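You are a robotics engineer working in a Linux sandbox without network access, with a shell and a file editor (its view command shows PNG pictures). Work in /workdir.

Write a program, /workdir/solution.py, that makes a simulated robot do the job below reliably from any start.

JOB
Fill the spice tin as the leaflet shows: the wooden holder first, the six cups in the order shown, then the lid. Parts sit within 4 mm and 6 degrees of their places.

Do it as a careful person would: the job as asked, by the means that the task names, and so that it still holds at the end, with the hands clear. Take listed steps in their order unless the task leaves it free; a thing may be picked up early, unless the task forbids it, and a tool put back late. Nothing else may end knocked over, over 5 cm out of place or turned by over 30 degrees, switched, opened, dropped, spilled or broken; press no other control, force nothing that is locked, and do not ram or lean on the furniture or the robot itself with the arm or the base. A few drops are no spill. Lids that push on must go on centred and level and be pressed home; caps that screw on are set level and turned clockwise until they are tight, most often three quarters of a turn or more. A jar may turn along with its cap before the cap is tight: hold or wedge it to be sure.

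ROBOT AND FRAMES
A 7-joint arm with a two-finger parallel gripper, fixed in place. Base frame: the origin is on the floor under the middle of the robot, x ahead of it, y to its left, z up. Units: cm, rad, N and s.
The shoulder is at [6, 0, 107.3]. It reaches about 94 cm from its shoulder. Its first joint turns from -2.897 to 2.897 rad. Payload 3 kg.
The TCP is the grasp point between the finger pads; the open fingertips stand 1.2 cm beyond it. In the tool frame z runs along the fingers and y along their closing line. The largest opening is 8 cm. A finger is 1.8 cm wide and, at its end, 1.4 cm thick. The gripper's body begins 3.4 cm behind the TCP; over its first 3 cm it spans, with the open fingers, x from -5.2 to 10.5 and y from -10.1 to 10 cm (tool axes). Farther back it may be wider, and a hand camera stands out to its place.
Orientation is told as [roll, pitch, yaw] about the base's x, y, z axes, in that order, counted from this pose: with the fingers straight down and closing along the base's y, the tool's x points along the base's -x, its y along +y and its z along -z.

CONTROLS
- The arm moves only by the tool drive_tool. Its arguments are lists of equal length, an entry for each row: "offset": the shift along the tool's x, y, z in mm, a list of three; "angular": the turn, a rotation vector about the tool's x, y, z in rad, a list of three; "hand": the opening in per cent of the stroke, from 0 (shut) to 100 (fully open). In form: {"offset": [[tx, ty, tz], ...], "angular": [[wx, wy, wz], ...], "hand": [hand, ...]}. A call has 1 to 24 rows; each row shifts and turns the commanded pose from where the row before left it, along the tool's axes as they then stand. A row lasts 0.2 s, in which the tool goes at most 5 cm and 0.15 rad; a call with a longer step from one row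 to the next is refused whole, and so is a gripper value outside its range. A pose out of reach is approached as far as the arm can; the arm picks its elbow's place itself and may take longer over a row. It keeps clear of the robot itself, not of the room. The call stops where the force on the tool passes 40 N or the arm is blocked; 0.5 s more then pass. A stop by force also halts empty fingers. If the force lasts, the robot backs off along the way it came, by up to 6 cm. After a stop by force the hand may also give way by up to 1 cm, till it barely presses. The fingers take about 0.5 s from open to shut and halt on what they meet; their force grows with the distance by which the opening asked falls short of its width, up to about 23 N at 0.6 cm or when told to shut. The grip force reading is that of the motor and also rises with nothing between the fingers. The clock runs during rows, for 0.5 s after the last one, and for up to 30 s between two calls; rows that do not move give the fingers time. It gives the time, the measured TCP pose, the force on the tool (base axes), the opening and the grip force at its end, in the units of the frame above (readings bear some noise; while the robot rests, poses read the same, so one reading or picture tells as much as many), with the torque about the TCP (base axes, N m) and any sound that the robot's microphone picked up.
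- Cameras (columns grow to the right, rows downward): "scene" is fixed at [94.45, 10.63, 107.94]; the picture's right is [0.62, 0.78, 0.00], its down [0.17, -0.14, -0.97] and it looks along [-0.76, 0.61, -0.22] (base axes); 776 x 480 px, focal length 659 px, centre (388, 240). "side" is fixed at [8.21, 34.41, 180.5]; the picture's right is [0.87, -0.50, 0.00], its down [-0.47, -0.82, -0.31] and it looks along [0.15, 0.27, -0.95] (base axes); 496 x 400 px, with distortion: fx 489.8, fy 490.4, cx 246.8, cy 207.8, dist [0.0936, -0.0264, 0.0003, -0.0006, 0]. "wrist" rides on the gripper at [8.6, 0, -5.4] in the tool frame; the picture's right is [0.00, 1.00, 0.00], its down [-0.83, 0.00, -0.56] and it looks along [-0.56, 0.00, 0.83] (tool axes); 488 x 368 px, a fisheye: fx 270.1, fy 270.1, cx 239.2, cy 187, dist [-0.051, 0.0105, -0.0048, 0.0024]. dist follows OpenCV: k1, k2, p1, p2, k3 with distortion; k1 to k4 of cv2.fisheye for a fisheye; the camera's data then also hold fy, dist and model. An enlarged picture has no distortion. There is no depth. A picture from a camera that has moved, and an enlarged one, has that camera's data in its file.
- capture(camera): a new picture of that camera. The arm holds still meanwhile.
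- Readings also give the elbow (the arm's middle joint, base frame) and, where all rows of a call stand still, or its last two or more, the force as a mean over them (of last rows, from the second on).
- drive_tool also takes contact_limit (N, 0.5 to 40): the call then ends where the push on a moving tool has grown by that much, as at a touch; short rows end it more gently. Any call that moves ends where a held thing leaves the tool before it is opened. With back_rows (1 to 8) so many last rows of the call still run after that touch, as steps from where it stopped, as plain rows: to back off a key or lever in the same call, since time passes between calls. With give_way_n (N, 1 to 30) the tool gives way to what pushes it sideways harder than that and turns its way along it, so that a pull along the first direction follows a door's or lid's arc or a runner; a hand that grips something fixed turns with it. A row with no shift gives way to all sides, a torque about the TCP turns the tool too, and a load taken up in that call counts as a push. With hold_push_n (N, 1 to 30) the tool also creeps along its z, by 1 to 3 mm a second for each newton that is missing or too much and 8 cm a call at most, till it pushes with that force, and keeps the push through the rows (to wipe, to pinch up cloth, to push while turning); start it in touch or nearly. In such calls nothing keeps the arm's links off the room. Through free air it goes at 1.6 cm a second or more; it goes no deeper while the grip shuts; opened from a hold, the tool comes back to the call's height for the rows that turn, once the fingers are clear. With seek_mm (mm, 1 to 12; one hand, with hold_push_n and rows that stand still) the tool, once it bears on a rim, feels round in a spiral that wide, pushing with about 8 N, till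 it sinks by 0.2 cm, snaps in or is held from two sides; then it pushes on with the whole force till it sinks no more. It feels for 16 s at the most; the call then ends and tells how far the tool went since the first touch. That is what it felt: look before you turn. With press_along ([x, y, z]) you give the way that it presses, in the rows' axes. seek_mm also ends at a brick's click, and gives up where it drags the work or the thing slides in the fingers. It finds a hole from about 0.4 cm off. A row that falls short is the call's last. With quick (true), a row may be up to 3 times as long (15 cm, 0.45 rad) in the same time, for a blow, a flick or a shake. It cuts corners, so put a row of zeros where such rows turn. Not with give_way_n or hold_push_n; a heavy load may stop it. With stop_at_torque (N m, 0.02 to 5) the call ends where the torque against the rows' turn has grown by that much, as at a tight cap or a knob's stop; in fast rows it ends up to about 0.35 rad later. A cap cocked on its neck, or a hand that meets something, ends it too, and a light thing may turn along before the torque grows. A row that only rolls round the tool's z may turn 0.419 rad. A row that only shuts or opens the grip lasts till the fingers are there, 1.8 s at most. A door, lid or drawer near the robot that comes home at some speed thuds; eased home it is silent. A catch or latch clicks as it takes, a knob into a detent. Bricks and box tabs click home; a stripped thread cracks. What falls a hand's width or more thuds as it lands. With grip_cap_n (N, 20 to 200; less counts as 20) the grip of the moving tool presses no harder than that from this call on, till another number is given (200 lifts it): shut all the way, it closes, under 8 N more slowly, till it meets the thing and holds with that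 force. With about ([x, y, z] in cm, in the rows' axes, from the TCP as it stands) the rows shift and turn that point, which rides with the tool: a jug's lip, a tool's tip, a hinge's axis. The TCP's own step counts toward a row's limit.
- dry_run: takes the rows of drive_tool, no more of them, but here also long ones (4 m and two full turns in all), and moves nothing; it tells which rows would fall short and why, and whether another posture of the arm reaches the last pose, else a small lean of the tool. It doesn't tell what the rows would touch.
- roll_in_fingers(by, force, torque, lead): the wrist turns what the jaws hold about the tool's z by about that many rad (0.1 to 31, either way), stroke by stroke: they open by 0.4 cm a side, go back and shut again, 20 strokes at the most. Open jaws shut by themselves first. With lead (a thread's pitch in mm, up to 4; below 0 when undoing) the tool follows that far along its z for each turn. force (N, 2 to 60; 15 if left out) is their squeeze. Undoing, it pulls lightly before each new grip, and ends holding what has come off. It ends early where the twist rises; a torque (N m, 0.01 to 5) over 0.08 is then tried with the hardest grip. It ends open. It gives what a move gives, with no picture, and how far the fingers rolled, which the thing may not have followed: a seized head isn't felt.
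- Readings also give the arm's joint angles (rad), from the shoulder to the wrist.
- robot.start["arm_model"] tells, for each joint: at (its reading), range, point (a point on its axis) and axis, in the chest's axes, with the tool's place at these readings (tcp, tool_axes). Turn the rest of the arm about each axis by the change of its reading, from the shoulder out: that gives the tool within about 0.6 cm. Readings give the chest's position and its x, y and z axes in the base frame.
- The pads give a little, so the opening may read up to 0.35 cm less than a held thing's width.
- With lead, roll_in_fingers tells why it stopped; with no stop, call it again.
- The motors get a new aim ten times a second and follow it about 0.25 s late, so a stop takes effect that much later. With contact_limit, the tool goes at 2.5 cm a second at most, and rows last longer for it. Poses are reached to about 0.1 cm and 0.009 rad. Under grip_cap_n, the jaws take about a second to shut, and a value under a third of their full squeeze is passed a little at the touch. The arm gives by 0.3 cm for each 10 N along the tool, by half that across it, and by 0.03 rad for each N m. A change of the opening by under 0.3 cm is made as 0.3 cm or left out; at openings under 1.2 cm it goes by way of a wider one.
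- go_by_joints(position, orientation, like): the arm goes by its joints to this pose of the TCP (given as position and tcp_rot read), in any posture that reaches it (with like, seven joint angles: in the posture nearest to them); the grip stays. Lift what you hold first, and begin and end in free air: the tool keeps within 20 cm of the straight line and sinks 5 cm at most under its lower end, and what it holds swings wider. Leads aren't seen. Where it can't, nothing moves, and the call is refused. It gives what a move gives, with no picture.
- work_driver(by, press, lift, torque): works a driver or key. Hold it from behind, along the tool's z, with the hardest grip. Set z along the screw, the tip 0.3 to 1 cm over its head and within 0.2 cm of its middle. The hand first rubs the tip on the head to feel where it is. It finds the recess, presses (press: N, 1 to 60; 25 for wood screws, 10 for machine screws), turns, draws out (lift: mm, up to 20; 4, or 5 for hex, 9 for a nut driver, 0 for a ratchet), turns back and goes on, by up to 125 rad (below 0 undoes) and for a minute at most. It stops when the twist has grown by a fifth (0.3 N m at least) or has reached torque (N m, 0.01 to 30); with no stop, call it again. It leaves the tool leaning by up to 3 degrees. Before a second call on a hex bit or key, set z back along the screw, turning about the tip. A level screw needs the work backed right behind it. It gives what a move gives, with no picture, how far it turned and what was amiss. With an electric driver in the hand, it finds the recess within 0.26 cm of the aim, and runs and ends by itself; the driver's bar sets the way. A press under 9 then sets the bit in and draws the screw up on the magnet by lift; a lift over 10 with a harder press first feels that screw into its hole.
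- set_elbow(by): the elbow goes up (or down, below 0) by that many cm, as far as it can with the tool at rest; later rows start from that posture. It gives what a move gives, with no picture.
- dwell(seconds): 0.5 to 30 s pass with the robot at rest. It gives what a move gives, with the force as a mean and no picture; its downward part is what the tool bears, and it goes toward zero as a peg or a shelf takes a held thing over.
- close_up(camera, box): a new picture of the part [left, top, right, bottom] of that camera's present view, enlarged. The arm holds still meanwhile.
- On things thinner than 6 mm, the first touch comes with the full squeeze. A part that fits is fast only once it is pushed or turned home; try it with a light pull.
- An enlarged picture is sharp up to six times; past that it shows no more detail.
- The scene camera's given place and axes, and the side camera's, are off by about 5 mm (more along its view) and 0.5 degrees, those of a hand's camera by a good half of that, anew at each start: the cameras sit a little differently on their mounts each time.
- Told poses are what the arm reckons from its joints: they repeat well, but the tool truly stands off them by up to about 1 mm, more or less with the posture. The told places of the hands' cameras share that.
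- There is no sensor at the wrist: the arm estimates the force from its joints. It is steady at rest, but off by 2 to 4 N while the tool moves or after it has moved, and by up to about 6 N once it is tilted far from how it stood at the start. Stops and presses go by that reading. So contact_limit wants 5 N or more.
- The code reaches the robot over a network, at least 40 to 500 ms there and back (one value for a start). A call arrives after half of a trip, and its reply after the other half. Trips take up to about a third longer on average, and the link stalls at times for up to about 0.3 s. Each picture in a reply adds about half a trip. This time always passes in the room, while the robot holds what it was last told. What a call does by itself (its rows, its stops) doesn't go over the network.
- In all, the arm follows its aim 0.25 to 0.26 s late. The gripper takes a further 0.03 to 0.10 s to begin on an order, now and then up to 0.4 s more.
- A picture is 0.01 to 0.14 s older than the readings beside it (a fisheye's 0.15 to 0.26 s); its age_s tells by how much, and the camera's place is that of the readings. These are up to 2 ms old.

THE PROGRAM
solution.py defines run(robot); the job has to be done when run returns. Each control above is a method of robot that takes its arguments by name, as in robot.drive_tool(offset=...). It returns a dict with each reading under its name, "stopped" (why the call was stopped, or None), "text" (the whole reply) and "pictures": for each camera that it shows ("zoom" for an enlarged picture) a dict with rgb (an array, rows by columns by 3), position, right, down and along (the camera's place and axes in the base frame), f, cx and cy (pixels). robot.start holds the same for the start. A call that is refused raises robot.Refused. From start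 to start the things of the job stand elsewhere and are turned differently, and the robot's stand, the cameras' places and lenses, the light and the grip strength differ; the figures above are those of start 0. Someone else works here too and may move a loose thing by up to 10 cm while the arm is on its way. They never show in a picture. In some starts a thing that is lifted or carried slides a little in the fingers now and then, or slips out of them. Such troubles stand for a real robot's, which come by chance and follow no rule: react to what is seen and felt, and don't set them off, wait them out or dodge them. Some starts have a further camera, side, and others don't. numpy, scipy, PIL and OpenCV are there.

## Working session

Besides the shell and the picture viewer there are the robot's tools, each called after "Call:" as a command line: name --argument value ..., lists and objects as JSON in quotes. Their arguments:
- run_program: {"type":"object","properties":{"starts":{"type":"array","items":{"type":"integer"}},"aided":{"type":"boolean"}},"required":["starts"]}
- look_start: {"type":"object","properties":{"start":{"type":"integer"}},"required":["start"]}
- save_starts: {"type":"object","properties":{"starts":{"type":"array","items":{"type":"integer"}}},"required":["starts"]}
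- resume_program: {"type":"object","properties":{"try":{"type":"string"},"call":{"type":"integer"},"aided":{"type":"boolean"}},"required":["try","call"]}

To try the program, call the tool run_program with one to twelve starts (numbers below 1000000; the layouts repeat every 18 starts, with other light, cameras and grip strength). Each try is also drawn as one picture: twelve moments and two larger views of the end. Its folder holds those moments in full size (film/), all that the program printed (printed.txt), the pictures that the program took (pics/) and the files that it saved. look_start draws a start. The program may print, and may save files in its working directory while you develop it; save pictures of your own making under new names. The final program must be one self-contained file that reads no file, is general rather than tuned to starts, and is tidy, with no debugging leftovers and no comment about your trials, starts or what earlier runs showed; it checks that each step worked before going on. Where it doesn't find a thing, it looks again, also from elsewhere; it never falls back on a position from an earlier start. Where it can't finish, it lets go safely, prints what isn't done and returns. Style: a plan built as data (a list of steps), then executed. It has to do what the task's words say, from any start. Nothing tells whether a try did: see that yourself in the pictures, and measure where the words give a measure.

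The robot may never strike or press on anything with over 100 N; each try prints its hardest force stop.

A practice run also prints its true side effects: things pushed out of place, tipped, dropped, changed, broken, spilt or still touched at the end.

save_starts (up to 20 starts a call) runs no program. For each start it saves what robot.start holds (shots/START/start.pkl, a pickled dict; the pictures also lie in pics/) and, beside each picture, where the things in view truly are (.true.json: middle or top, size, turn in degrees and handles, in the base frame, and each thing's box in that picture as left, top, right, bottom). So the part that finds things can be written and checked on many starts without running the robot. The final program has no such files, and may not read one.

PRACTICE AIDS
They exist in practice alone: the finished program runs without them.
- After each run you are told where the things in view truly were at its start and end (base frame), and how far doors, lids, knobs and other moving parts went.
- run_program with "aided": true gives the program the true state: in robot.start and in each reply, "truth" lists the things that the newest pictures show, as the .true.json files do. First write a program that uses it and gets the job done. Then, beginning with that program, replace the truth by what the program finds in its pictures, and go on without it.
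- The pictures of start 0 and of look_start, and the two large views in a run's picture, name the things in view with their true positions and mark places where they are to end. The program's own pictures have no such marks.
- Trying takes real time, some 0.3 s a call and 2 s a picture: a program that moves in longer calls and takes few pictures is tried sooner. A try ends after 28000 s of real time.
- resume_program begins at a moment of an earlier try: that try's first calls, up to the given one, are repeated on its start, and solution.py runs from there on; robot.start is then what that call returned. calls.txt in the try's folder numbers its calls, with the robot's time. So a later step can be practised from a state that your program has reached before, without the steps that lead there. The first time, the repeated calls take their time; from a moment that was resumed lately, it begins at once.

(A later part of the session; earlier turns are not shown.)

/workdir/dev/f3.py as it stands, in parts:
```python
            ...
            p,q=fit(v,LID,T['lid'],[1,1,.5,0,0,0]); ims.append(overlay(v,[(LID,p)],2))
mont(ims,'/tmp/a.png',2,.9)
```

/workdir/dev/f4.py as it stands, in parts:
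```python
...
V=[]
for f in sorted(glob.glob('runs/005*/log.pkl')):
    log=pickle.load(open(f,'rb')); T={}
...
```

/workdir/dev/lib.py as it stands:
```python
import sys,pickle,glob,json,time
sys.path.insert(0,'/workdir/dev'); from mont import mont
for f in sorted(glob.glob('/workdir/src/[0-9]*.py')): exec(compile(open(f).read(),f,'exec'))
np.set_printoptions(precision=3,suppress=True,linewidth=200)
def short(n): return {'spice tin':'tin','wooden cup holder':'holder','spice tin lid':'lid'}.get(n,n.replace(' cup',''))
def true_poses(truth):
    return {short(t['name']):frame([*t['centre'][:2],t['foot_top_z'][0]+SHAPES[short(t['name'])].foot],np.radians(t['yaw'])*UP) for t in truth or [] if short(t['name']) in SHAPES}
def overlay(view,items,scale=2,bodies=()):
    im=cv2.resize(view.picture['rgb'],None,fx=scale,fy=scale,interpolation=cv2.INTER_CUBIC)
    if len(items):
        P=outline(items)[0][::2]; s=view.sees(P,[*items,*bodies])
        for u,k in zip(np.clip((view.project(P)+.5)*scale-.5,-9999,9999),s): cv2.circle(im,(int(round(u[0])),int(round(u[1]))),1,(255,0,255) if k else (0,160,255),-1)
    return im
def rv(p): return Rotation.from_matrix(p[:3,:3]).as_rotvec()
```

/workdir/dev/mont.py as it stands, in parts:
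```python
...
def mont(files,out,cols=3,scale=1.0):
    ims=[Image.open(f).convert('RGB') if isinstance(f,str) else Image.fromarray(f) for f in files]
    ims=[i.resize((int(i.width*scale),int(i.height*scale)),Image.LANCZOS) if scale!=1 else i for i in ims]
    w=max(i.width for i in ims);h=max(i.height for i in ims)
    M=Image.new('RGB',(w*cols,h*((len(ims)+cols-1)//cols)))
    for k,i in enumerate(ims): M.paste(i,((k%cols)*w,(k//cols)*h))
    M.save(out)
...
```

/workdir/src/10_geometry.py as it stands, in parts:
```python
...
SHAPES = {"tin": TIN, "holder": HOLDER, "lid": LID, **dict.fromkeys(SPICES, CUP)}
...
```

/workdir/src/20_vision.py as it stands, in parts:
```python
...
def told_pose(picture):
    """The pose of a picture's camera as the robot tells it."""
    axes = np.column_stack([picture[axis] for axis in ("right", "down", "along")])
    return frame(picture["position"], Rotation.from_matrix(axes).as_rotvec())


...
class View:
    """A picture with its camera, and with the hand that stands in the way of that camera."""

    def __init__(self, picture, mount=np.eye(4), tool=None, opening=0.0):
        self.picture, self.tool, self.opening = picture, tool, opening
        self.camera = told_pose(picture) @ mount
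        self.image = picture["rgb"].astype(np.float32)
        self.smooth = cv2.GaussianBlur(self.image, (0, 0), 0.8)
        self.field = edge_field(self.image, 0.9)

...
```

Call:
run_program --starts '[9]' --aided true

```text
start 9: the program ran to its end; ended at 518 s after 294 calls; force stops 0; side effects: none; picture: runs/007_start9/film.png
truly, at the start (base frame, cm): spice tin middle [26.2, 63.4, 76.6], turned 174.0 degrees; wooden cup holder middle [0.8, 58.8, 76.1], turned -174.0 degrees; turmeric cup middle [35.8, 45.9, 76.1], turned -2.0 degrees; chilli cup middle [-3.2, 42.3, 76.1], turned 178.0 degrees; fennel cup middle [51.4, 41.8, 76.1], turned 49.0 degrees; cumin cup middle [17.5, 43.1, 76.1], turned -74.0 degrees; mustard cup middle [26.0, 47.5, 76.1], turned 169.0 degrees; salt cup middle [6.3, 43.1, 76.1], turned 26.0 degrees; spice tin lid middle [52.0, 61.6, 75.6], turned 173.0 degrees
truly, at the end (base frame, cm): spice tin middle [26.2, 63.4, 76.6], turned 174.0 degrees; wooden cup holder middle [26.3, 63.5, 76.5], turned 147.0 degrees; turmeric cup middle [31.8, 66.4, 76.5], turned -40.0 degrees; chilli cup middle [26.7, 69.7, 76.5], turned 159.0 degrees; fennel cup middle [21.1, 67.0, 76.5], turned 151.0 degrees; cumin cup middle [20.7, 60.7, 76.5], turned -144.0 degrees; mustard cup middle [26.0, 47.5, 76.1], turned 169.0 degrees; salt cup middle [6.3, 43.1, 76.1], turned 26.0 degrees; spice tin lid middle [52.0, 61.6, 75.6], turned 173.0 degrees
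holder: it slipped out of the fingers
holder: it is not between the fingers
cumin: the tin is not where it was
salt: it is not between the fingers
salt: it is not between the fingers
salt: it is not between the fingers
salt: it is not between the fingers
salt: it is not between the fingers
Stopped: the salt is not in its place after 5 attempts. Not done: salt, mustard, lid
```

```bash
cd /workdir && head -c 15000 runs/007_start9/dev.txt
```

```text
['stopped', 'text', 'clock', 'position', 'tcp_rot', 'wrist_force', 'torque', 'opening', 'grasp_force', 'joint angles', 'elbow', 'chest position', 'chest axes', 'truth', 'pictures', 'arm_model']
     mv survey t5 n22  to [ 23.91  42.38 107.26] tw 0.00 lean -0.12 err [ 0.04 -0.01 -0.04] 0.002 F [-0.5 -1.3  0.5] op 8.0 j7 -0.01  
   camera vs tool [-0.03  0.11  0.02] [-0.78  0.95  0.62]
#0 survey WIDE
   camera vs tool [-0.03  0.11  0.01] [-1.03  0.91  0.76]
#1 survey tin OK q [0.94] at [26.4  63.96 78.86] d [ 0.09  0.48 -0.34] tilt [-0. -0.] yaw -0.0 f918 TRUE err [ 0.2   0.56 -0.34] tilt 0
   camera vs tool [-0.03  0.11  0.02] [-0.9   0.98  0.76]
#2 survey hold OK q [0.99] at [ 1.03 59.21 75.45] d [-0.48  0.53 -0.35] tilt [-0. -0.] yaw 6.4 f836 TRUE err [ 0.23  0.41 -0.35] tilt 0
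   camera vs tool [-0.03  0.11  0.02] [-0.94  1.    0.76]
#3 survey lid OK q [0.77, 0.76, 0.75] at [52.24 61.97 74.73] d [ 0.13  0.29 -0.17] tilt [-0. -0.] yaw -0.0 f1020 TRUE err [ 0.24  0.37 -0.17] tilt 0
   camera vs tool [-0.03  0.11  0.02] [-0.94  1.    0.76]
#4 survey chil OK q [1.0] at [-3.03 42.72 77.92] d [-0.24  0.04 -0.28] tilt [-0. -0.] yaw 0.0 f1449 TRUE err [ 0.17  0.42 -0.28] tilt 0
   camera vs tool [-0.03  0.11  0.02] [-0.9   0.94  0.76]
#5 survey turm OK q [0.99] at [35.94 46.26 78.01] d [ 0.18  0.12 -0.19] tilt [-0. -0.] yaw 0.0 f1820 TRUE err [ 0.14  0.36 -0.19] tilt 0
   camera vs tool [-0.03  0.11  0.02] [-0.92  0.94  0.76]
#6 survey cumi OK q [1.0] at [17.69 43.45 77.98] d [-0.07  0.02 -0.22] tilt [-0. -0.] yaw 0.0 f1820 TRUE err [ 0.19  0.35 -0.22] tilt 0
   camera vs tool [-0.03  0.11  0.02] [-0.93  0.92  0.87]
#7 survey fenn OK q [1.0] at [51.53 42.1  78.05] d [ 0.17  0.01 -0.15] tilt [-0. -0.] yaw -0.0 f1820 TRUE err [ 0.13  0.3  -0.15] tilt 0
   camera vs tool [-0.03  0.11  0.02] [-0.92  0.94  0.76]
#8 survey salt OK q [1.0] at [ 6.53 43.5  77.99] d [-0.28  0.22 -0.21] tilt [-0. -0.] yaw 0.0 f1796 TRUE err [ 0.23  0.4  -0.21] tilt 0
   camera vs tool [-0.03  0.11  0.02] [-0.94  1.    0.76]
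#9 survey must OK q [0.99] at [26.17 47.85 78.01] d [ 0.01  0.06 -0.19] tilt [-0. -0.] yaw 0.0 f1820 TRUE err [ 0.17  0.35 -0.19] tilt 0
     mv calibrate t18 n12  to [26.18 47.78 87.06] tw 0.00 lean 0.30 err [ 0.01 -0.07  0.05] 0.004 F [-0.3 -0.4  1.6] op 8.0 j7 0.00  
   camera vs tool [-0.03  0.05  0.1 ] [-2.26  0.41  0.46]
#10 calibrate must OK q [1.0] at [26.18 47.88 78.09] d [0.01 0.03 0.08] tilt [-0. -0.] yaw -0.0 f950 TRUE err [ 0.18  0.38 -0.11] tilt 0
     mv calibrate t23 n19  to [26.18 47.85 86.13] tw -1.50 lean -0.35 err [ 0.   -0.03  0.04] 0.002 F [ 0.9 -0.2  0.5] op 8.0 j7 0.95  
   camera vs tool [-0.04 -0.04 -0.02] [-0.18  0.83  1.17]
#11 calibrate must OK q [1.0] at [26.08 47.49 77.94] d [-0.1  -0.39 -0.15] tilt [-0. -0.] yaw -0.0 f1125 TRUE err [ 0.08 -0.01 -0.26] tilt 0
     mv calibrate t28 n18  to [26.11 47.45 93.92] tw 0.00 lean -0.00 err [ 0.03 -0.04 -0.02] 0.004 F [ 0.3 -0.9  1. ] op 8.0 j7 -0.01  
   camera vs tool [-0.04  0.11  0.04] [-0.39  0.1   0.68]
#12 calibrate must OK q [1.0] at [26.18 47.87 78.  ] d [0.1  0.38 0.06] tilt [-0. -0.] yaw -0.0 f1473 TRUE err [ 0.18  0.37 -0.2 ] tilt 0
     mv calibrate t34 n18  to [26.17 47.81 86.04] tw 1.50 lean -0.35 err [-0.01 -0.06  0.04] 0.004 F [-0.9 -0.9  0.2] op 8.0 j7 -0.99  
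   camera vs tool [-0.21  0.09  0.04] [ 0.06 -0.39  1.35]
#13 calibrate must OK q [1.0] at [25.9  47.82 77.93] d [-0.28 -0.05 -0.07] tilt [-0. -0.] yaw -0.0 f1115 TRUE err [-0.1   0.32 -0.27] tilt 0
     mv calibrate t39 n19  to [25.87 47.8  85.95] tw 3.10 lean 0.00 err [-0.03 -0.02  0.02] 0.004 F [-0.6 -1.2  1.2] op 8.0 j7 -2.95  
   camera vs tool [-0.19 -0.08 -0.04] [ 0.02 -0.39  0.19]
#14 calibrate must OK q [1.0] at [25.8  47.48 77.99] d [-0.1  -0.34  0.06] tilt [-0. -0.] yaw 0.0 f1042 TRUE err [-0.2  -0.02 -0.21] tilt 0
MOUNT True [ 0.09 -0.04 -0.3 ] [ 2.24  0.87 -1.84]
     mv pick t48 n35  to [ 1.   59.14 85.31] tw 0.03 lean 0.00 err [-0.03 -0.07 -0.04] 0.003 F [ 0.6 -0.9  1.6] op 8.0 j7 -0.01  
   camera vs tool [-0.12  0.1   0.04] [-0.49  0.37  1.  ]
#15 pick hold OK q [0.97] at [ 0.79 59.   75.65] d [-0.25 -0.21  0.2 ] tilt [-0. -0.] yaw 0.1 f314 TRUE err [-0.01  0.2  -0.15] tilt 0 inhand [0.12 0.26 9.66]
     mv pick t50 n3  to [ 0.76 59.   81.52] tw 0.02 lean 0.00 err [-0.03  0.   -0.03] 0.003 F [ 0.4 -1.5  2.2] op 4.9 j7 0.00  
     mv pick t54 n17 {'contact_limit': 7} to [ 0.76 59.01 77.46] tw 0.02 lean 0.00 err [-0.03  0.01 -0.09] 0.003 F [ 0.9 -1.1  2.3] op 4.9 j7 -0.01  
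   camera vs tool [-0.12  0.13  0.04] [-0.4   0.29  0.6 ]
#16 pick hold OK q [0.99] at [ 0.78 59.02 75.65] d [-0.01  0.03  0.  ] tilt [-0. -0.] yaw 0.0 f270 TRUE err [-0.02  0.22 -0.15] tilt 0 inhand [-0.01 -0.02  1.81]
     mv pick t56 n2  to [ 0.75 59.02 77.58] tw 0.02 lean 0.00 err [-0.05  0.01 -0.04] 0.006 F [ 0.1 -2.4  2.2] op 4.9 j7 -0.01  
     mv pick t57 n2  to [ 0.76 58.99 77.55] tw 0.03 lean 0.00 err [-0.03 -0.02 -0.06] 0.003 F [-0.1 -0.3  2.2] op 2.5 j7 -0.01  
     mv pick t59 n6  to [ 0.84 58.98 84.43] tw 0.02 lean 0.00 err [ 0.05 -0.03 -0.33] 0.003 F [-0.6  0.   0.3] op 0.0 j7 -0.01 stopped in row 5: the held thing left the tool; the commanded pose is now the measured one 
TROUBLE it slipped out of the fingers
     mv free_hand t61 n8  to [ 0.83 58.98 88.49] tw 0.03 lean 0.00 err [-0.01  0.   -0.01] 0.002 F [ 0.2 -0.4 -0.2] op 0.0 j7 -0.01  
     mv free_hand t62 n2  to [ 0.84 58.98 88.48] tw 0.03 lean 0.00 err [ 0.    0.   -0.02] 0.002 F [ 0.2 -0.5 -0.1] op 8.0 j7 -0.01  
     mv find t64 n2  to [ 0.84 58.98 88.48] tw 0.03 lean 0.00 err [ 0.    0.   -0.02] 0.001 F [ 0.2 -0.5 -0.3] op 8.0 j7 -0.01  
     mv find t65 n4  to [ 0.84 58.99 94.01] tw 0.00 lean -0.10 err [-0.02 -0.02  0.01] 0.006 F [ 0.9 -0.6  1.1] op 8.0 j7 0.01  
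   camera vs tool [-0.12  0.1   0.05] [-0.29 -0.52  1.59]
#17 find WIDE
   camera vs tool [-0.12  0.1   0.06] [-0.24 -0.52  1.59]
#18 find hold OK q [0.98] at [ 0.49 59.06 75.67] d [ 0.03  0.04 -0.13] tilt [-0.  0.] yaw 6.5 f517 TRUE err [-0.01  0.16 -0.13] tilt 0
     mv find t67 n2  to [ 0.85 58.99 93.98] tw 0.00 lean -0.10 err [-0.01 -0.02 -0.02] 0.005 F [ 0.9 -0.7  1.1] op 8.0 j7 0.01  
     mv find t71 n13  to [26.46 63.93 93.98] tw -0.00 lean -0.10 err [ 0.06 -0.03 -0.02] 0.004 F [ 0.1 -1.2  1.7] op 8.0 j7 -0.04  
   camera vs tool [-0.05  0.09  0.07] [-1.42 -0.15  0.57]
#19 find WIDE
   camera vs tool [-0.04  0.09  0.06] [-1.6  -0.12  0.53]
#20 find tin OK q [1.0] at [26.18 63.66 79.08] d [-0.02  0.1  -0.12] tilt [-0. -0.] yaw -0.0 f405 TRUE err [-0.02  0.26 -0.12] tilt 0
     mv pick t75 n14  to [ 0.46 59.07 85.56] tw 0.02 lean 0.00 err [-0.03  0.01 -0.01] 0.003 F [ 1.4 -1.8  1. ] op 8.0 j7 0.01  
   camera vs tool [-0.14  0.11  0.04] [-1.23  0.92  0.9 ]
#21 pick hold OK q [0.97] at [ 0.48 59.06 75.65] d [-0.02  0.   -0.02] tilt [-0.  0.] yaw -0.0 f313 TRUE err [-0.02  0.16 -0.15] tilt 0 inhand [ 0.04 -0.01  9.91]
     mv pick t77 n3  to [ 0.49 59.03 81.59] tw 0.02 lean 0.00 err [ 0.01 -0.03  0.04] 0.002 F [ 0.1 -0.4  2.1] op 4.9 j7 -0.00  
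     mv pick t81 n17 {'contact_limit': 7} to [ 0.47 59.03 77.44] tw 0.02 lean 0.00 err [-0.01 -0.03 -0.11] 0.002 F [ 0.1 -0.4  1.4] op 4.9 j7 0.01  
   camera vs tool [-0.14  0.13  0.05] [-0.82 -0.52 -0.2 ]
#22 pick hold FAIL q [0.09, 0.08, 0.09] at [ 0.57 59.18 75.61] d [ 0.09  0.12 -0.04] tilt [-0.  0.] yaw 2.0 f270 TRUE err [-5.03  2.18 -0.19] tilt 0 inhand [-0.14 -0.12  1.83]
TROUBLE it is not between the fingers
     mv free_hand t86 n14  to [ 0.45 59.09 88.43] tw 0.02 lean 0.00 err [-0.02  0.03 -0.07] 0.002 F [-0.4 -1.2 -0.6] op 4.9 j7 0.00  
     mv free_hand t87 n2  to [ 0.45 59.09 88.42] tw 0.02 lean 0.00 err [-0.02  0.03 -0.07] 0.002 F [-0.6 -1.3 -0.7] op 8.0 j7 0.00  
     mv find t88 n2  to [ 0.45 59.09 88.42] tw 0.02 lean 0.00 err [-0.02  0.02 -0.06] 0.001 F [-0.6 -1.2 -0.6] op 8.0 j7 0.00  
     mv find t90 n4  to [ 0.45 59.07 94.02] tw -0.00 lean -0.10 err [-0.03  0.01  0.02] 0.005 F [0.1 0.5 0.3] op 8.0 j7 0.03  
   camera vs tool [-0.13  0.1   0.07] [-1.65  1.02  1.11]
#23 find WIDE
   camera vs tool [-0.12  0.09  0.08] [-1.58  1.04  1.01]
#24 find hold OK q [1.0] at [ 5.61 57.15 75.66] d [-0.07  0.09 -0.14] tilt [-0.  0.] yaw 6.6 f466 TRUE err [ 0.01  0.15 -0.14] tilt 0
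     mv find t92 n2  to [ 0.44 59.07 94.01] tw -0.00 lean -0.10 err [-0.03  0.01  0.01] 0.004 F [-0.1  0.5  0.2] op 8.0 j7 0.03  
     mv find t95 n13  to [26.15 63.6  94.01] tw 0.00 lean -0.10 err [-0.03 -0.06  0.01] 0.000 F [-1.5 -1.3  1.8] op 8.0 j7 -0.04  
   camera vs tool [-0.08  0.09  0.03] [-2.28 -0.49 -0.38]
#25 find WIDE
   camera vs tool [-0.07  0.1   0.04] [-2.51 -0.55 -0.66]
#26 find tin OK q [1.0] at [26.19 63.66 79.11] d [ 0.01 -0.01 -0.09] tilt [-0. -0.] yaw 0.0 f413 TRUE err [-0.01  0.26 -0.09] tilt 0
     mv pick t100 n12  to [ 5.59 57.11 85.57] tw 0.02 lean -0.00 err [-0.02 -0.04  0.01] 0.006 F [ 0.2 -0.6  0.8] op 8.0 j7 -0.02  
   camera vs tool [-0.12  0.12  0.08] [-1.65  0.01  1.31]
#27 pick hold OK q [0.96] at [ 5.64 57.17 75.64] d [ 0.03  0.02 -0.02] tilt [-0.  0.] yaw -0.0 f315 TRUE err [ 0.04  0.17 -0.16] tilt 0 inhand [-0.1  -0.03  9.93]
     mv pick t101 n3  to [ 5.6  57.17 81.51] tw 0.02 lean -0.00 err [-0.04  0.   -0.03] 0.005 F [ 0.  -0.7  0.2] op 4.9 j7 -0.02  
     mv pick t106 n17 {'contact_limit': 7} to [ 5.66 57.23 77.51] tw 0.03 lean -0.00 err [ 0.02  0.06 -0.03] 0.005 F [-0.2  0.3  2.5] op 4.9 j7 -0.02  
   camera vs tool [-0.09  0.1   0.05] [-0.69  0.83  0.  ]
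#28 pick hold OK q [0.99] at [ 5.63 57.14 75.62] d [-0.   -0.03 -0.03] tilt [-0.  0.] yaw 0.0 f270 TRUE err [ 0.03  0.14 -0.18] tilt 0 inhand [0.08 0.03 1.89]
     mv pick t107 n2  to [ 5.64 57.03 77.51] tw 0.02 lean 0.00 err [ 0.03 -0.06 -0.04] 0.001 F [ 1.2 -1.1  0.1] op 4.9 j7 -0.01  
     mv pick t109 n2  to [ 5.65 57.04 77.52] tw 0.02 lean 0.01 err [ 0.03 -0.04 -0.02] 0.002 F [ 1.5 -1.   0.1] op 2.5 j7 -0.01  
     mv pick t110 n6  to [ 5.62 57.04 84.68] tw 0.02 lean 0.00 err [-0.   -0.03 -0.04] 0.000 F [ 0.3 -1.2 -1.7] op 2.5 j7 -0.01  
   camera vs tool [-0.11  0.12  0.06] [-2.1   0.12  0.41]
#29 pick hold OK q [0.96] at [ 5.59 57.15 82.81] d [-0.01  0.01  0.04] tilt [-0.1 -0. ] yaw 0.0 f270 TRUE err [-0.01  0.15 -0.19] tilt 0 inhand [-0.1   0.02  1.87]
     mv bring t114 n10  to [19.29 66.57 84.67] tw -0.47 lean 0.00 err [ 0.02 -0.05 -0.02] 0.001 F [-0.2 -0.9  0.4] op 2.5 j7 0.40  
   camera vs tool [-0.04  0.04  0.04] [-0.64  1.75  0.81]
#30 bring hold OK q [0.94] at [19.21 66.66 82.77] d [-0.13 -0.01 -0.03] tilt [ 0.1 -0. ] yaw 0.0 f270 TRUE err [ 0.01  0.16 -0.13] tilt 0 inhand [-0.01  0.11  1.9 ]
   camera vs tool [-0.04  0.05  0.03] [-0.67  1.86  0.87]
#31 bring tin OK q [0.91] at [26.21 63.63 79.2 ] d [ 0.02 -0.02  0.09] tilt [-0. -0.] yaw -0.0 f256 TRUE err [ 0.01  0.23 -0.  ] tilt 0
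     mv bring t117 n6  to [26.27 63.58 84.75] tw -0.36 lean 0.00 err [-0.02  0.03 -0.04] 0.002 F [-0.7 -0.6 -1.8] op 2.5 j7 0.27  
     mv insert t119 n6 {'contact_limit': 7} to [26.22 63.54 83.66] tw -0.36 lean 0.00 err [-0.07 -0.01 -0.04] 0.004 F [-0.3  0.4 -0.7] op 2.5 j7 0.27  
   camera vs tool [-0.03  0.08  0.05] [-0.77 -0.86  1.24]
#32 insert hold OK q [0.96] at [26.19 63.65 81.77] d [0.05 0.02 0.01] tilt [ 0.1 -0. ] yaw -0.1 f270 TRUE err [-0.01  0.15 -0.13] tilt 0 inhand [-0.06  0.09  1.89]
     mv insert t121 n2  to [26.33 63.49 83.71] tw -0.36 lean 0.00 err [ 0.03 -0.04 -0.02] 0.003 F [ 0.   0.1 -0.8] op 2.5 j7 0.26  
     mv insert t133 n52 {'contact_limit': 6} to [26.3  63.56 77.92] tw -0.36 lean 0.00 err [0.   0.03 0.04] 0.004 F [ 0.6 -1.1  3.1] op 2.5 j7 0.26  
   camera vs tool [-0.03  0.07  0.05] [-0.07 -0.19 -0.45]
#33 insert hold OK q [0.82, 0.83, 0.83] at [26.24 63.66 76.03] d [-0.03 -0.01 -0.  ] tilt [-0.1 -0.1] yaw 0.2 f270 TRUE err [-0.06  0.16 -0.17] tilt 0 inhand [-0.04  0.1   1.9 ]
     mv let_go t135 n2  to [26.3  63.54 77.81] tw -0.36 lean 0.00 err [ 0.    0.01 -0.07] 0.003 F [ 0.1 -0.9  2. ] op 4.9 j7 0.26  
     mv let_go t138 n7  to [26.31 63.54 79.81] tw -0.36 lean 0.00 err [ 0.01  0.   -0.06] 0.003 F [ 0.6 -1.1 -0.3] op 4.9 j7 0.26  
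     mv let_go t139 n6  to [26.34 63.5  87.84] tw -0.36 lean 0.00 err [ 0.04 -0.04 -0.02] 0.003 F [ 0.2 -0.4 -0.7] op 4.9 j7 0.29  
     mv let_go t141 n2  to [26.34 63.5  87.83] tw -0.36 lean 0.00 err [ 0.03 -0.03 -0.03] 0.002 F [ 0.1 -0.3 -0.6] op 8.0 j7 0.29  
   camera vs tool [-0.03  0.09  0.04] [-0.75 -0.06 -0.54]
#34 check hold OK q [0.86, 0.86, 0.87] at [26.27 63.66 76.08] d [ 0.03 -0.01 -0.12] tilt [-0.1  0.1] yaw -0.0 f365 TRUE err [-0.03  0.16 -0.12] tilt 0
   camera vs tool [-0.03  0.09  0.04] [-0.75 -0.06 -0.54]
#35 check tin OK q [0.89, 0.89, 0.89] at [26.22 63.63 79.13] d [ 0.01 -0.   -0.07] tilt [-0. -0.] yaw -0.0 f270 TRUE err [ 0.02  0.23 -0.07] tilt 0
     mv pick t147 n17  to [-3.03 42.76 85.84] tw -0.03 lean 0.00 err [ 0.    0.04 -0.08] 0.003 F [-0.3 -0.1  0.2] op 8.0 j7 0.06  
   camera vs tool [-0.12  0.11  0.03] [-1.04  0.4   1.08]
#36 pick chil OK q [1.0] at [-3.21 42.48 78.22] d [-0.18 -0.25  0.3 ] tilt [-0. -0.] yaw 0.0 f1064 TRUE err [-0.01  0.18  0.02] tilt 0 inhand [0.25 0.25 7.62]
     mv pick t149 n3  to [-3.2  42.43 82.16] tw -0.04 lean 0.00 err [ 0.01 -0.05 -0.06] 0.002 F [-0.8 -0.9  1.1] op 7.49 j7 0.07  
     mv pick t153 n17 {'contact_limit': 7} to [-3.17 42.47 78.12] tw -0.04 lean 0.00 err [ 0.04 -0.01 -0.1 ] 0.003 F [ 0.5 -1.8  2.5] op 7.49 j7 0.09  
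   camera vs tool [-0.12  0.09  0.06] [-0.63  0.23  0.88]
#37 pick chil OK q [1.0] at [-3.22 42.49 78.18] d [-0.01  0.01 -0.04] tilt [-0. -0.] yaw 0.0 f739 TRUE err [-0.02  0.19 -0.02] tilt 0 inhand [-0.02  0.05 -0.06]
     mv pick t154 n2  to [-3.26 42.49 78.12] tw -0.04 lean 0.00 err [-0.   -0.   -0.15] 0.006 F [ 0.9 -1.8  2.1] op 7.49 j7 0.09  
     mv pick t156 n2  to [-3.25 42.48 78.14] tw -0.04 lean 0.00 err [ 0.01 -0.01 -0.11] 0.005 F [-0.5 -2.2  1.8] op 5.06 j7 0.09  
     mv pick t158 n6  to [-3.22 42.52 85.19] tw -0.04 lean 0.00 err [ 0.04  0.03 -0.06] 0.004 F [-0.1 -1.7 -0.4] op 5.06 j7 0.06  
   camera vs tool [-0.11  0.13  0.06] [-0.64  0.4  -0.98]
#38 pick chil OK q [0.98] at [-3.25 42.51 85.28] d [-0.06 -0.01  0.05] tilt [-0.1 -0.1] yaw -0.0 f647 TRUE err [-0.05  0.21 -0.02] tilt 0 inhand [ 0.    0.03 -0.09]
     mv bring t163 n17  to [26.61 69.87 85.  ] tw 0.14 lean -0.00 err [-0.05  0.03 -0.11] 0.006 F [-0.1 -0.7  0. ] op 5.06 j7 -0.17  
   camera vs tool [-0.08  0.1   0.05] [-1.67 -0.57  1.31]
#39 bring chil OK q [0.94] at [26.57 69.85 85.09] d [-0.01 -0.02 -0.  ] tilt [ 0.2 -0. ] yaw -0.0 f642 TRUE err [-0.03  0.15  0.09] tilt 0 inhand [ 0.02  0.04 -0.09]
   camera vs tool [-0.07  0.1   0.05] [-1.64 -0.45  1.29]
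#40 bring tin+hold OK q [0.83, 0.83, 0.83] at [26.19 63.64 79.13] d [-0.04  0.01  0.  ] tilt [-0. -0.] yaw -0.0 f270 TRUE err [-0.01  0.24 -0.07] tilt 0
     mv bring t166 n2  to [26.61 69.86 84.99] tw 0.14 lean -0.00 err [-0.03 -0.01 -0.12] 0.006 F [ 0.  -0.6 -0.2] op 5.06 j7 -0.17  
     mv insert t169 n12 {'contact_limit': 7} to [26.6  69.88 80.88] tw 0.14 lean -0.00 
```

```bash
cd /workdir && grep -v ' mv ' runs/007_start9/dev.txt | grep -B3 -A1 -E 'TROUBLE|FAIL' | tail -n +20 | cut -c1-230 | head -70
```

```text
   camera vs tool [-0.24  0.01 -0.01] [-0.82 -0.39  0.48]
#63 bring cumi OK q [0.98] at [20.74 61.02 85.15] d [0.02 0.21 0.  ] tilt [-0.1 -0.1] yaw -0.0 f642 TRUE err [0.04 0.12 0.05] tilt 0 inhand [ 0.07 -0.1  -0.06]
   camera vs tool [-0.24  0.02 -0.01] [-0.76 -0.5   0.49]
#64 bring tin+hold+chil+turm FAIL q [0.69, 0.68, 0.67] at [26.2  63.68 79.05] d [ 0.01  0.05 -0.05] tilt [-0. -0.] yaw -0.1 f270 TRUE err [ 0.    0.28 -0.15] tilt 0
   camera vs tool [-0.32  0.    0.04] [-0.64  5.03 -6.57]
#65 bring WIDE
   camera vs tool [-0.32  0.01  0.03] [-0.56  5.05 -6.57]
#66 bring tin+hold+chil+turm FAIL q [0.68, 0.68, 0.68] at [26.2  63.67 79.04] d [-0.2   0.04 -0.16] tilt [-0. -0.] yaw -0.1 f270 TRUE err [-0.    0.27 -0.16] tilt 0
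TROUBLE the tin is not where it was
   camera vs tool [-0.07  0.08  0.06] [-1.68 -0.01  0.1 ]
--
   camera vs tool [-0.14  0.11  0.06] [-0.94 -0.27 -0.32]
#93 pick salt OK q [0.96] at [ 6.37 43.3  78.21] d [-0.16 -0.21  0.22] tilt [-0. -0.] yaw -0.0 f1048 TRUE err [0.07 0.2  0.01] tilt 0 inhand [0.69 0.18 7.69]
   camera vs tool [-0.09  0.11  0.05] [-1.08 -0.3  -0.66]
#94 pick salt FAIL q [0.99] at [ 6.32 43.28 78.22] d [-0.05 -0.01  0.01] tilt [-0. -0.] yaw -0.0 f726 TRUE err [0.02 0.18 0.02] tilt 0 inhand [ 0.55  0.09 -0.02]
TROUBLE it is not between the fingers
   camera vs tool [-0.11  0.1   0.05] [-1.    0.14  0.04]
--
   camera vs tool [-0.13  0.1   0.06] [-0.06  0.93  0.04]
#99 pick salt OK q [0.97] at [ 6.36 43.26 78.21] d [ 0.01 -0.02 -0.02] tilt [-0. -0.] yaw -0.0 f1047 TRUE err [0.06 0.16 0.01] tilt 0 inhand [0.54 0.04 8.04]
   camera vs tool [-0.1   0.1   0.03] [0.01 0.69 0.54]
#100 pick salt FAIL q [0.98] at [ 6.34 43.26 78.21] d [-0.03 -0.    0.  ] tilt [-0. -0.] yaw 0.0 f725 TRUE err [0.04 0.16 0.01] tilt 0 inhand [ 0.51  0.11 -0.04]
TROUBLE it is not between the fingers
   camera vs tool [-0.12  0.08  0.06] [-0.15  0.08  1.26]
--
   camera vs tool [-0.14  0.12  0.05] [ 0.25 -0.34  1.55]
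#105 pick salt OK q [0.96] at [ 6.38 43.29 78.19] d [ 0.05  0.01 -0.04] tilt [-0. -0.] yaw -0.0 f1049 TRUE err [ 0.08  0.19 -0.01] tilt 0 inhand [0.43 0.04 7.96]
   camera vs tool [-0.1   0.1   0.06] [-0.92 -0.63  1.48]
#106 pick salt FAIL q [0.98] at [ 6.34 43.29 78.2 ] d [-0.04 -0.01  0.01] tilt [-0. -0.] yaw -0.0 f720 TRUE err [ 0.04  0.19 -0.  ] tilt 0 inhand [ 0.55  0.04 -0.03]
TROUBLE it is not between the fingers
   camera vs tool [-0.13  0.15  0.05] [0.71 0.07 1.61]
--
   camera vs tool [-0.1   0.12  0.04] [-0.28 -0.21  1.35]
#111 pick salt OK q [0.95] at [ 6.35 43.28 78.21] d [-0.   -0.03 -0.02] tilt [-0. -0.] yaw 0.0 f1048 TRUE err [0.05 0.18 0.01] tilt 0 inhand [0.51 0.06 8.01]
   camera vs tool [-0.14  0.1   0.03] [ 0.34  0.51 -0.22]
#112 pick salt FAIL q [0.99] at [ 6.35 43.28 78.2 ] d [ 0.01  0.   -0.01] tilt [-0. -0.] yaw -0.0 f719 TRUE err [0.05 0.18 0.  ] tilt 0 inhand [ 0.53  0.01 -0.04]
TROUBLE it is not between the fingers
   camera vs tool [-0.09  0.12  0.06] [-1.29 -0.02  1.6 ]
--
   camera vs tool [-0.13  0.1   0.08] [-0.92  0.79  1.09]
#117 pick salt OK q [0.96] at [ 6.35 43.3  78.2 ] d [ 0.01 -0.   -0.02] tilt [-0. -0.] yaw -0.0 f1047 TRUE err [ 0.05  0.2  -0.  ] tilt 0 inhand [ 0.53 -0.01  8.05]
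   camera vs tool [-0.11  0.08  0.05] [-0.97 -0.24  0.99]
#118 pick salt FAIL q [0.98] at [ 6.35 43.27 78.18] d [ 0.   -0.03 -0.01] tilt [-0. -0.] yaw 0.0 f715 TRUE err [ 0.05  0.17 -0.02] tilt 0 inhand [ 0.58  0.08 -0.08]
TROUBLE it is not between the fingers
```

```bash
cd /workdir && cat > dev/see.py <<'EOF'
exec(open('/workdir/dev/lib.py').read())
log=pickle.load(open(sys.argv[1]+'/log.pkl','rb')); ims=[]
def view_of(l):
    v=View(l['pic'],l['camera'],l['tool'],l['opening']) if 'camera' in l else View(l['pic'],None,l['tool'],l['opening'])
    if 'camera' not in l: v.camera=told_pose(l['pic'])@l['mount']
    return v
for i in sys.argv[4:]:
    l=log[int(i)]; v=view_of(l)
    im=overlay(v,[(SHAPES[n],l['m']@p) for n,p in l['group']],float(sys.argv[3]),[(SHAPES[n],p) for n,p in l['others']])
    cv2.putText(im,'%s %s %s q%.2f'%(i,l['tag'],l['names'][:1],l['q']),(5,15),0,.5,(255,255,0),1); ims.append(im)
mont(ims,'/tmp/a.png',int(sys.argv[2]),1)
EOF
python - <<'EOF'
p='/workdir/src/20_vision.py'; s=open(p).read()
s=s.replace('''    def __init__(self, picture, mount=np.eye(4), tool=None, opening=0.0):
        self.picture, self.tool, self.opening = picture, tool, opening
        self.camera = told_pose(picture) @ mount
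''','''    def __init__(self, picture, camera=None, tool=None, opening=0.0):
        self.picture, self.tool, self.opening = picture, tool, opening
        self.camera = told_pose(picture) if camera is None else camera
''')
open(p,'w').write(s)
EOF
python dev/see.py runs/007_start9 3 1.25 30 31 33 64 94 82
```

```text
(no output)
```

View /tmp/a.png

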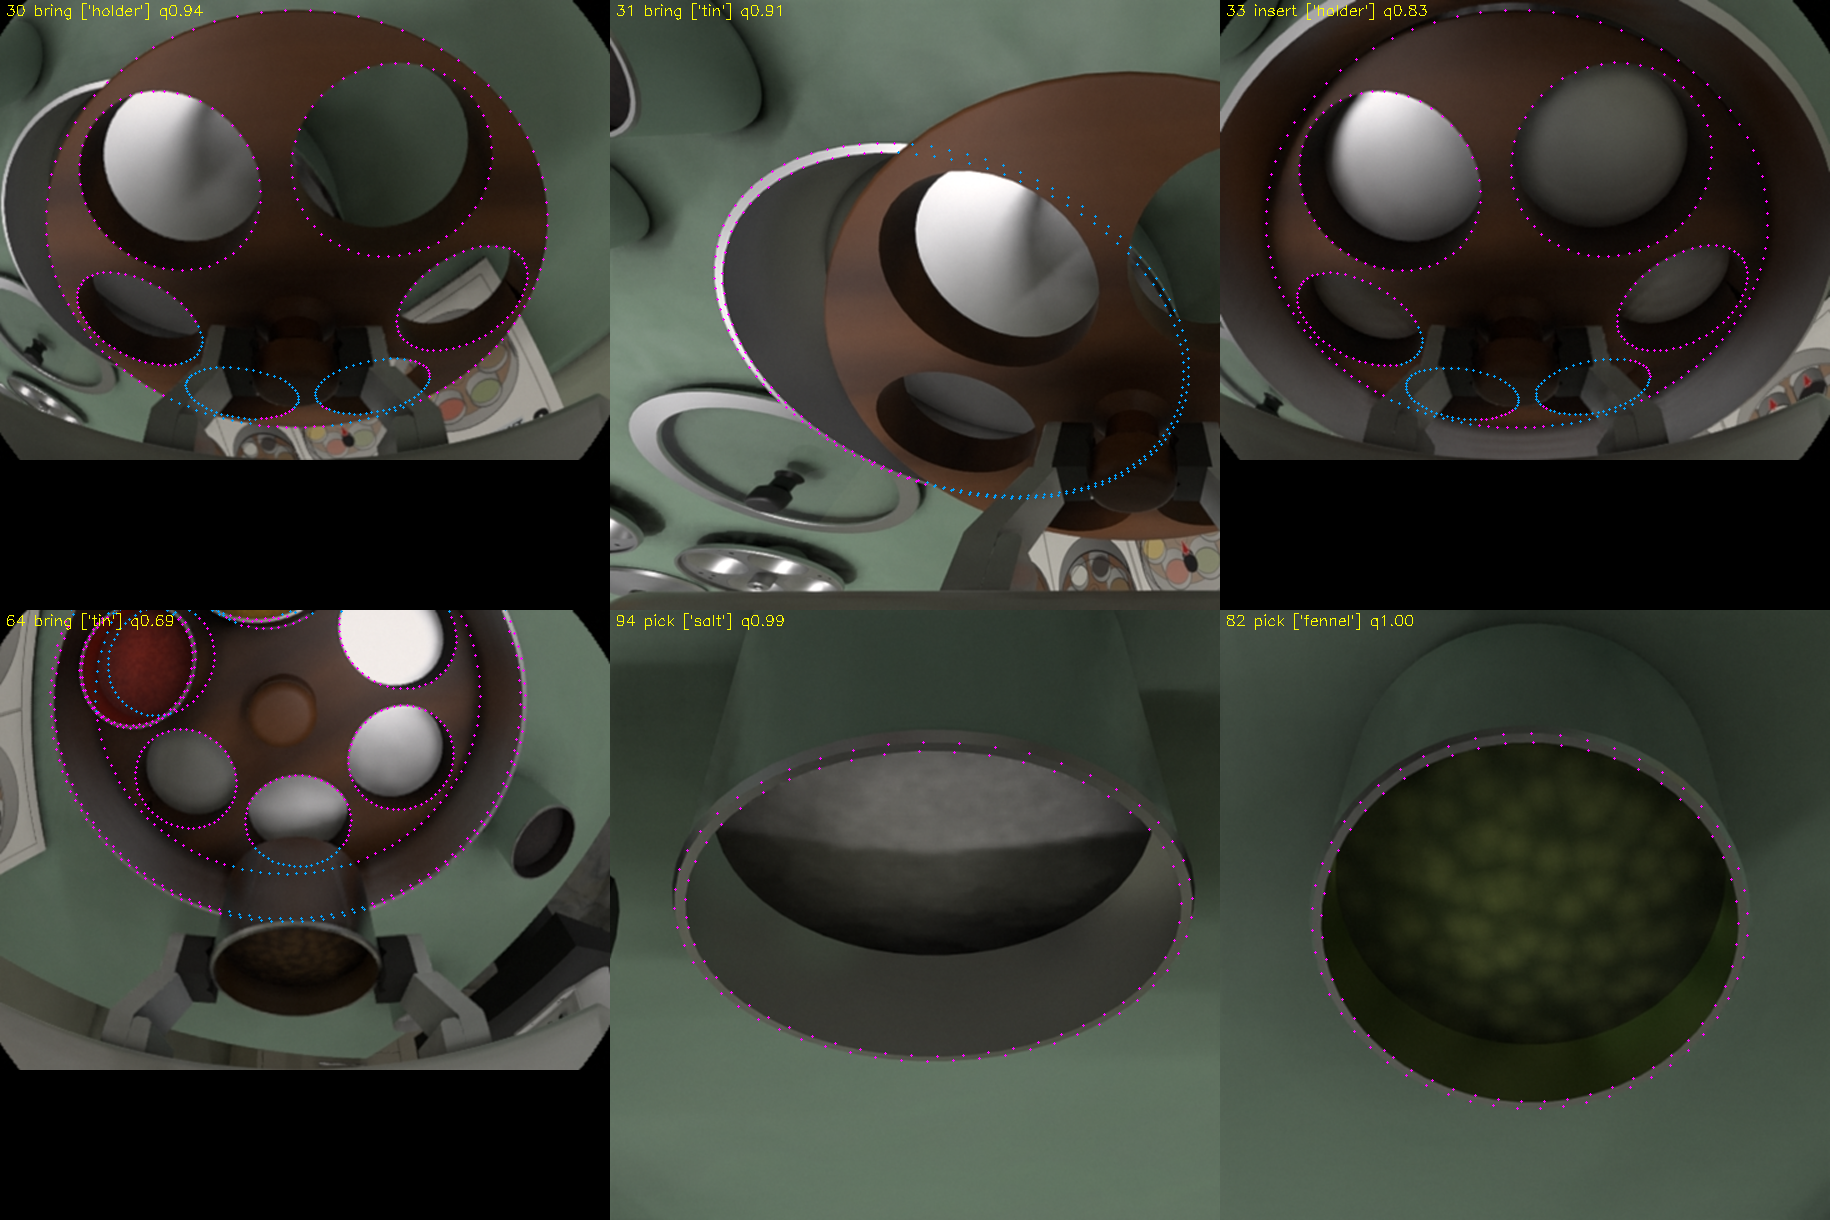

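```bash
cd /workdir && grep -v 'camera vs' runs/007_start9/dev.txt | awk '/^#74 /,/^#93 /' | cut -c1-215
```

```text
#74 bring cumi OK q [0.91] at [20.81 61.06 85.22] d [0.08 0.19 0.05] tilt [-0.1 -0. ] yaw 0.0 f655 TRUE err [0.01 0.16 0.02] tilt 0 inhand [ 0.15 -0.12  0.03]
#75 bring tin+hold+chil+turm OK q [0.7, 0.7, 0.7] at [26.22 63.66 79.04] d [ 0.01  0.01 -0.02] tilt [-0. -0.] yaw -0.0 f270 TRUE err [ 0.02  0.26 -0.16] tilt 0
     mv bring t322 n2  to [20.67 60.72 85.18] tw 2.18 lean 0.00 err [ 0.02 -0.01 -0.03] 0.003 F [ 0.3 -1.6 -0.1] op 4.99 j7 -1.81  
     mv insert t325 n12 {'contact_limit': 7} to [20.68 60.7  80.94] tw 2.18 lean 0.00 err [ 0.03 -0.03 -0.08] 0.003 F [ 0.2 -0.8  1.4] op 4.99 j7 -1.77  
#76 insert cumi OK q [0.98] at [20.76 60.84 80.87] d [-0.01 -0.02 -0.04] tilt [-0.  0.] yaw -0.0 f645 TRUE err [-0.04  0.14 -0.03] tilt 0 inhand [ 0.13 -0.1   0.07]
#77 insert tin+hold+chil+turm OK q [0.72, 0.71, 0.73] at [26.21 63.64 79.02] d [-0.   -0.02 -0.02] tilt [-0. -0.] yaw -0.0 f270 TRUE err [ 0.01  0.24 -0.18] tilt 0
#78 insert hold OK q [0.82, 0.81, 0.82] at [26.28 63.68 75.98] d [0.01 0.01 0.02] tilt [-0. -0.] yaw 0.0 f270 TRUE err [-0.02  0.18 -0.22] tilt 0
     mv insert t328 n2  to [20.67 60.67 81.05] tw 2.18 lean 0.00 err [ 0.04 -0.11 -0.06] 0.005 F [ 0.1 -1.   0.3] op 4.99 j7 -1.77  
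     mv insert t334 n27 {'contact_limit': 6} to [20.67 60.74 78.68] tw 2.18 lean 0.00 err [ 0.04 -0.04  0.42] 0.005 F [ 0.8 -2.   2.9] op 4.99 j7 -1.76 stopped in row 23: the force on the tool changed by as much as 
     mv insert t336 n7 {'contact_limit': 8} to [20.65 60.73 78.68] tw 2.17 lean 0.00 err [ 0.02 -0.05  0.42] 0.005 F [ 0.6 -2.7  2.9] op 4.99 j7 -1.75 stopped in row 7: the force on the tool changed by as much as wa
#79 insert cumi OK q [0.99] at [20.68 60.84 78.61] d [-0.05 -0.03 -0.01] tilt [-0.1  0.2] yaw -0.0 f646 TRUE err [-0.02  0.14  0.01] tilt 0 inhand [ 0.07 -0.09  0.07]
     mv let_go t338 n2  to [20.65 60.74 78.67] tw 2.17 lean 0.00 err [-0.    0.01 -0.01] 0.000 F [ 0.5 -1.6  1.4] op 6.46 j7 -1.75  
     mv let_go t340 n7  to [20.66 60.73 80.64] tw 2.17 lean 0.00 err [ 0.01 -0.   -0.04] 0.000 F [ 0.3 -1.9  0.3] op 6.46 j7 -1.76  
     mv let_go t342 n6  to [20.66 60.79 88.68] tw 2.17 lean 0.00 err [0.01 0.06 0.01] 0.000 F [ 0.6 -1.4 -0.2] op 6.46 j7 -1.83  
     mv let_go t343 n2  to [20.66 60.8  88.67] tw 2.17 lean 0.00 err [ 0.01  0.06 -0.  ] 0.000 F [ 0.7 -1.3 -0.2] op 7.97 j7 -1.83  
#80 check cumi OK q [1.0] at [20.7  60.86 78.63] d [0.02 0.02 0.25] tilt [ 0.  -0.1] yaw 0.0 f1291 TRUE err [0.   0.16 0.03] tilt 0
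#81 check tin+hold+chil+turm OK q [0.75, 0.75, 0.76] at [26.2  63.66 79.09] d [-0.01  0.02  0.07] tilt [-0. -0.] yaw 0.0 f270 TRUE err [ 0.    0.26 -0.11] tilt 0
     mv pick t353 n28  to [51.9  42.43 85.95] tw 0.04 lean -0.00 err [ 0.02 -0.02 -0.1 ] 0.006 F [-0.7 -1.9  0.3] op 7.97 j7 0.04  
#82 pick fenn OK q [1.0] at [51.38 41.91 78.2 ] d [-0.14 -0.19  0.15] tilt [-0. -0.] yaw -0.0 f1038 TRUE err [-0.02  0.11 -0.  ] tilt 0 inhand [ 0.72 -0.04  7.75]
     mv pick t355 n3  to [51.77 42.3  82.15] tw 0.04 lean -0.00 err [ 0.03  0.04 -0.05] 0.004 F [-0.8 -1.6  1. ] op 7.49 j7 0.05  
     mv pick t359 n17 {'contact_limit': 7} to [51.77 42.3  78.09] tw 0.04 lean -0.00 err [ 0.03  0.04 -0.11] 0.004 F [-0.1 -2.2  2.4] op 7.49 j7 0.07  
#83 pick fenn OK q [1.0] at [51.37 41.92 78.23] d [-0.01  0.01  0.03] tilt [-0.  0.] yaw -0.0 f715 TRUE err [-0.03  0.12  0.03] tilt 0 inhand [ 0.55  0.01 -0.14]
     mv pick t360 n2  to [51.74 42.26 78.25] tw 0.04 lean 0.00 err [ 0.04  0.02 -0.08] 0.004 F [ 0.7 -1.1  1.7] op 7.49 j7 0.07  
     mv pick t362 n2  to [51.73 42.28 78.26] tw 0.05 lean 0.00 err [ 0.03  0.04 -0.05] 0.005 F [ 0.4 -1.4  1.9] op 5.12 j7 0.07  
     mv pick t364 n6  to [51.71 42.26 85.18] tw 0.05 lean 0.00 err [ 0.    0.01 -0.09] 0.004 F [ 0.3 -1.  -1. ] op 5.12 j7 0.05  
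#84 pick fenn OK q [0.93] at [51.27 41.96 85.16] d [-0.08  0.06  0.  ] tilt [ 0.3 -0.4] yaw 0.0 f625 TRUE err [-0.03  0.16  0.06] tilt 1 inhand [0.52 0.1  0.02]
     mv bring t369 n19  to [20.64 67.46 85.17] tw 1.21 lean -0.00 err [-0.06 -0.01 -0.05] 0.004 F [ 0.6 -1.2 -0.7] op 5.12 j7 -0.92  
#85 bring fenn OK q [0.94] at [21.1  67.26 85.17] d [0.08 0.17 0.02] tilt [-0.2 -0. ] yaw 0.0 f626 TRUE err [-0.    0.16  0.07] tilt 0 inhand [ 0.49 -0.09  0.01]
#86 bring tin+hold+chil+turm+cumi OK q [0.76, 0.72, 0.74] at [26.2  63.66 79.03] d [ 0.   -0.01 -0.07] tilt [-0. -0.] yaw -0.0 f270 TRUE err [ 0.    0.26 -0.17] tilt 0
     mv bring t372 n2  to [20.6  67.32 85.15] tw 1.21 lean 0.00 err [-0.03  0.03  0.01] 0.004 F [-0.1 -0.8  0.3] op 5.12 j7 -0.92  
     mv insert t375 n12 {'contact_limit': 7} to [20.63 67.32 80.99] tw 1.21 lean 0.00 err [-0.    0.03 -0.  ] 0.004 F [ 0.  -1.8  1.2] op 5.12 j7 -0.90  
#87 insert fenn OK q [0.94] at [21.08 67.14 80.96] d [-0.01  0.01 -0.03] tilt [-0.2 -0. ] yaw -0.0 f625 TRUE err [-0.02  0.14  0.06] tilt 0 inhand [ 0.47 -0.09  0.04]
#88 insert tin+hold+chil+turm+cumi OK q [0.76, 0.76, 0.75] at [26.21 63.66 79.01] d [ 0.01  0.   -0.02] tilt [-0. -0.] yaw -0.0 f270 TRUE err [ 0.01  0.26 -0.19] tilt 0
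#89 insert hold OK q [0.82, 0.82, 0.83] at [26.28 63.69 75.96] d [ 0.   -0.   -0.01] tilt [-0. -0.] yaw 0.1 f270 TRUE err [-0.02  0.19 -0.24] tilt 0
     mv insert t379 n2  to [20.58 67.22 80.97] tw 1.21 lean 0.01 err [-0.07 -0.03 -0.03] 0.004 F [ 0.4 -1.4  1.2] op 5.12 j7 -0.91  
     mv insert t384 n27 {'contact_limit': 6} to [20.63 67.31 78.66] tw 1.21 lean 0.01 err [-0.02  0.06  0.51] 0.004 F [-0.2 -2.7  2.8] op 5.12 j7 -0.90 stopped in row 24: the force on the tool changed by as much as 
     mv insert t387 n8 {'contact_limit': 8} to [20.62 67.29 78.65] tw 1.21 lean 0.00 err [-0.03  0.04  0.5 ] 0.004 F [ 0.  -3.1  3. ] op 5.12 j7 -0.90 stopped in row 8: the force on the tool changed by as much as wa
#90 insert fenn OK q [0.96] at [21.06 67.09 78.63] d [-0.01 -0.02  0.02] tilt [ 0. -0.] yaw 0.0 f633 TRUE err [-0.04  0.09  0.03] tilt 0 inhand [ 0.48 -0.07  0.02]
     mv let_go t389 n2  to [20.62 67.3  78.65] tw 1.21 lean 0.00 err [ 0.    0.01 -0.  ] 0.000 F [ 0.3 -2.5  2.1] op 5.73 j7 -0.90  
     mv let_go t391 n7  to [20.63 67.37 80.63] tw 1.21 lean 0.00 err [ 0.01  0.08 -0.02] 0.000 F [-1.4 -0.9  0.1] op 5.73 j7 -0.90  
     mv let_go t393 n6  to [20.61 67.27 88.58] tw 1.21 lean 0.00 err [-0.01 -0.03 -0.07] 0.002 F [-0.1 -1.6 -0.6] op 5.73 j7 -0.94  
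     mv let_go t394 n2  to [20.59 67.28 88.67] tw 1.21 lean 0.00 err [-0.03 -0.02  0.03] 0.002 F [-0.1 -1.3 -0.8] op 8.0 j7 -0.94  
#91 check fenn OK q [1.0] at [21.08 67.15 78.62] d [0.02 0.07 0.26] tilt [-0.1 -0.1] yaw -0.0 f1269 TRUE err [-0.02  0.15  0.02] tilt 0
#92 check tin+hold+chil+turm+cumi OK q [0.67, 0.76, 0.77] at [26.2  63.67 79.06] d [-0.01  0.01  0.04] tilt [-0. -0.] yaw 0.0 f270 TRUE err [ 0.    0.27 -0.14] tilt 0
     mv pick t400 n17  to [ 6.57 43.99 85.9 ] tw 0.01 lean 0.00 err [ 0.04 -0.01 -0.09] 0.003 F [1.1 0.3 0.6] op 8.0 j7 0.11  
#93 pick salt OK q [0.96] at [ 6.37 43.3  78.21] d [-0.16 -0.21  0.22] tilt [-0. -0.] yaw -0.0 f1048 TRUE err [0.07 0.2  0.01] tilt 0 inhand [0.69 0.18 7.69]
```

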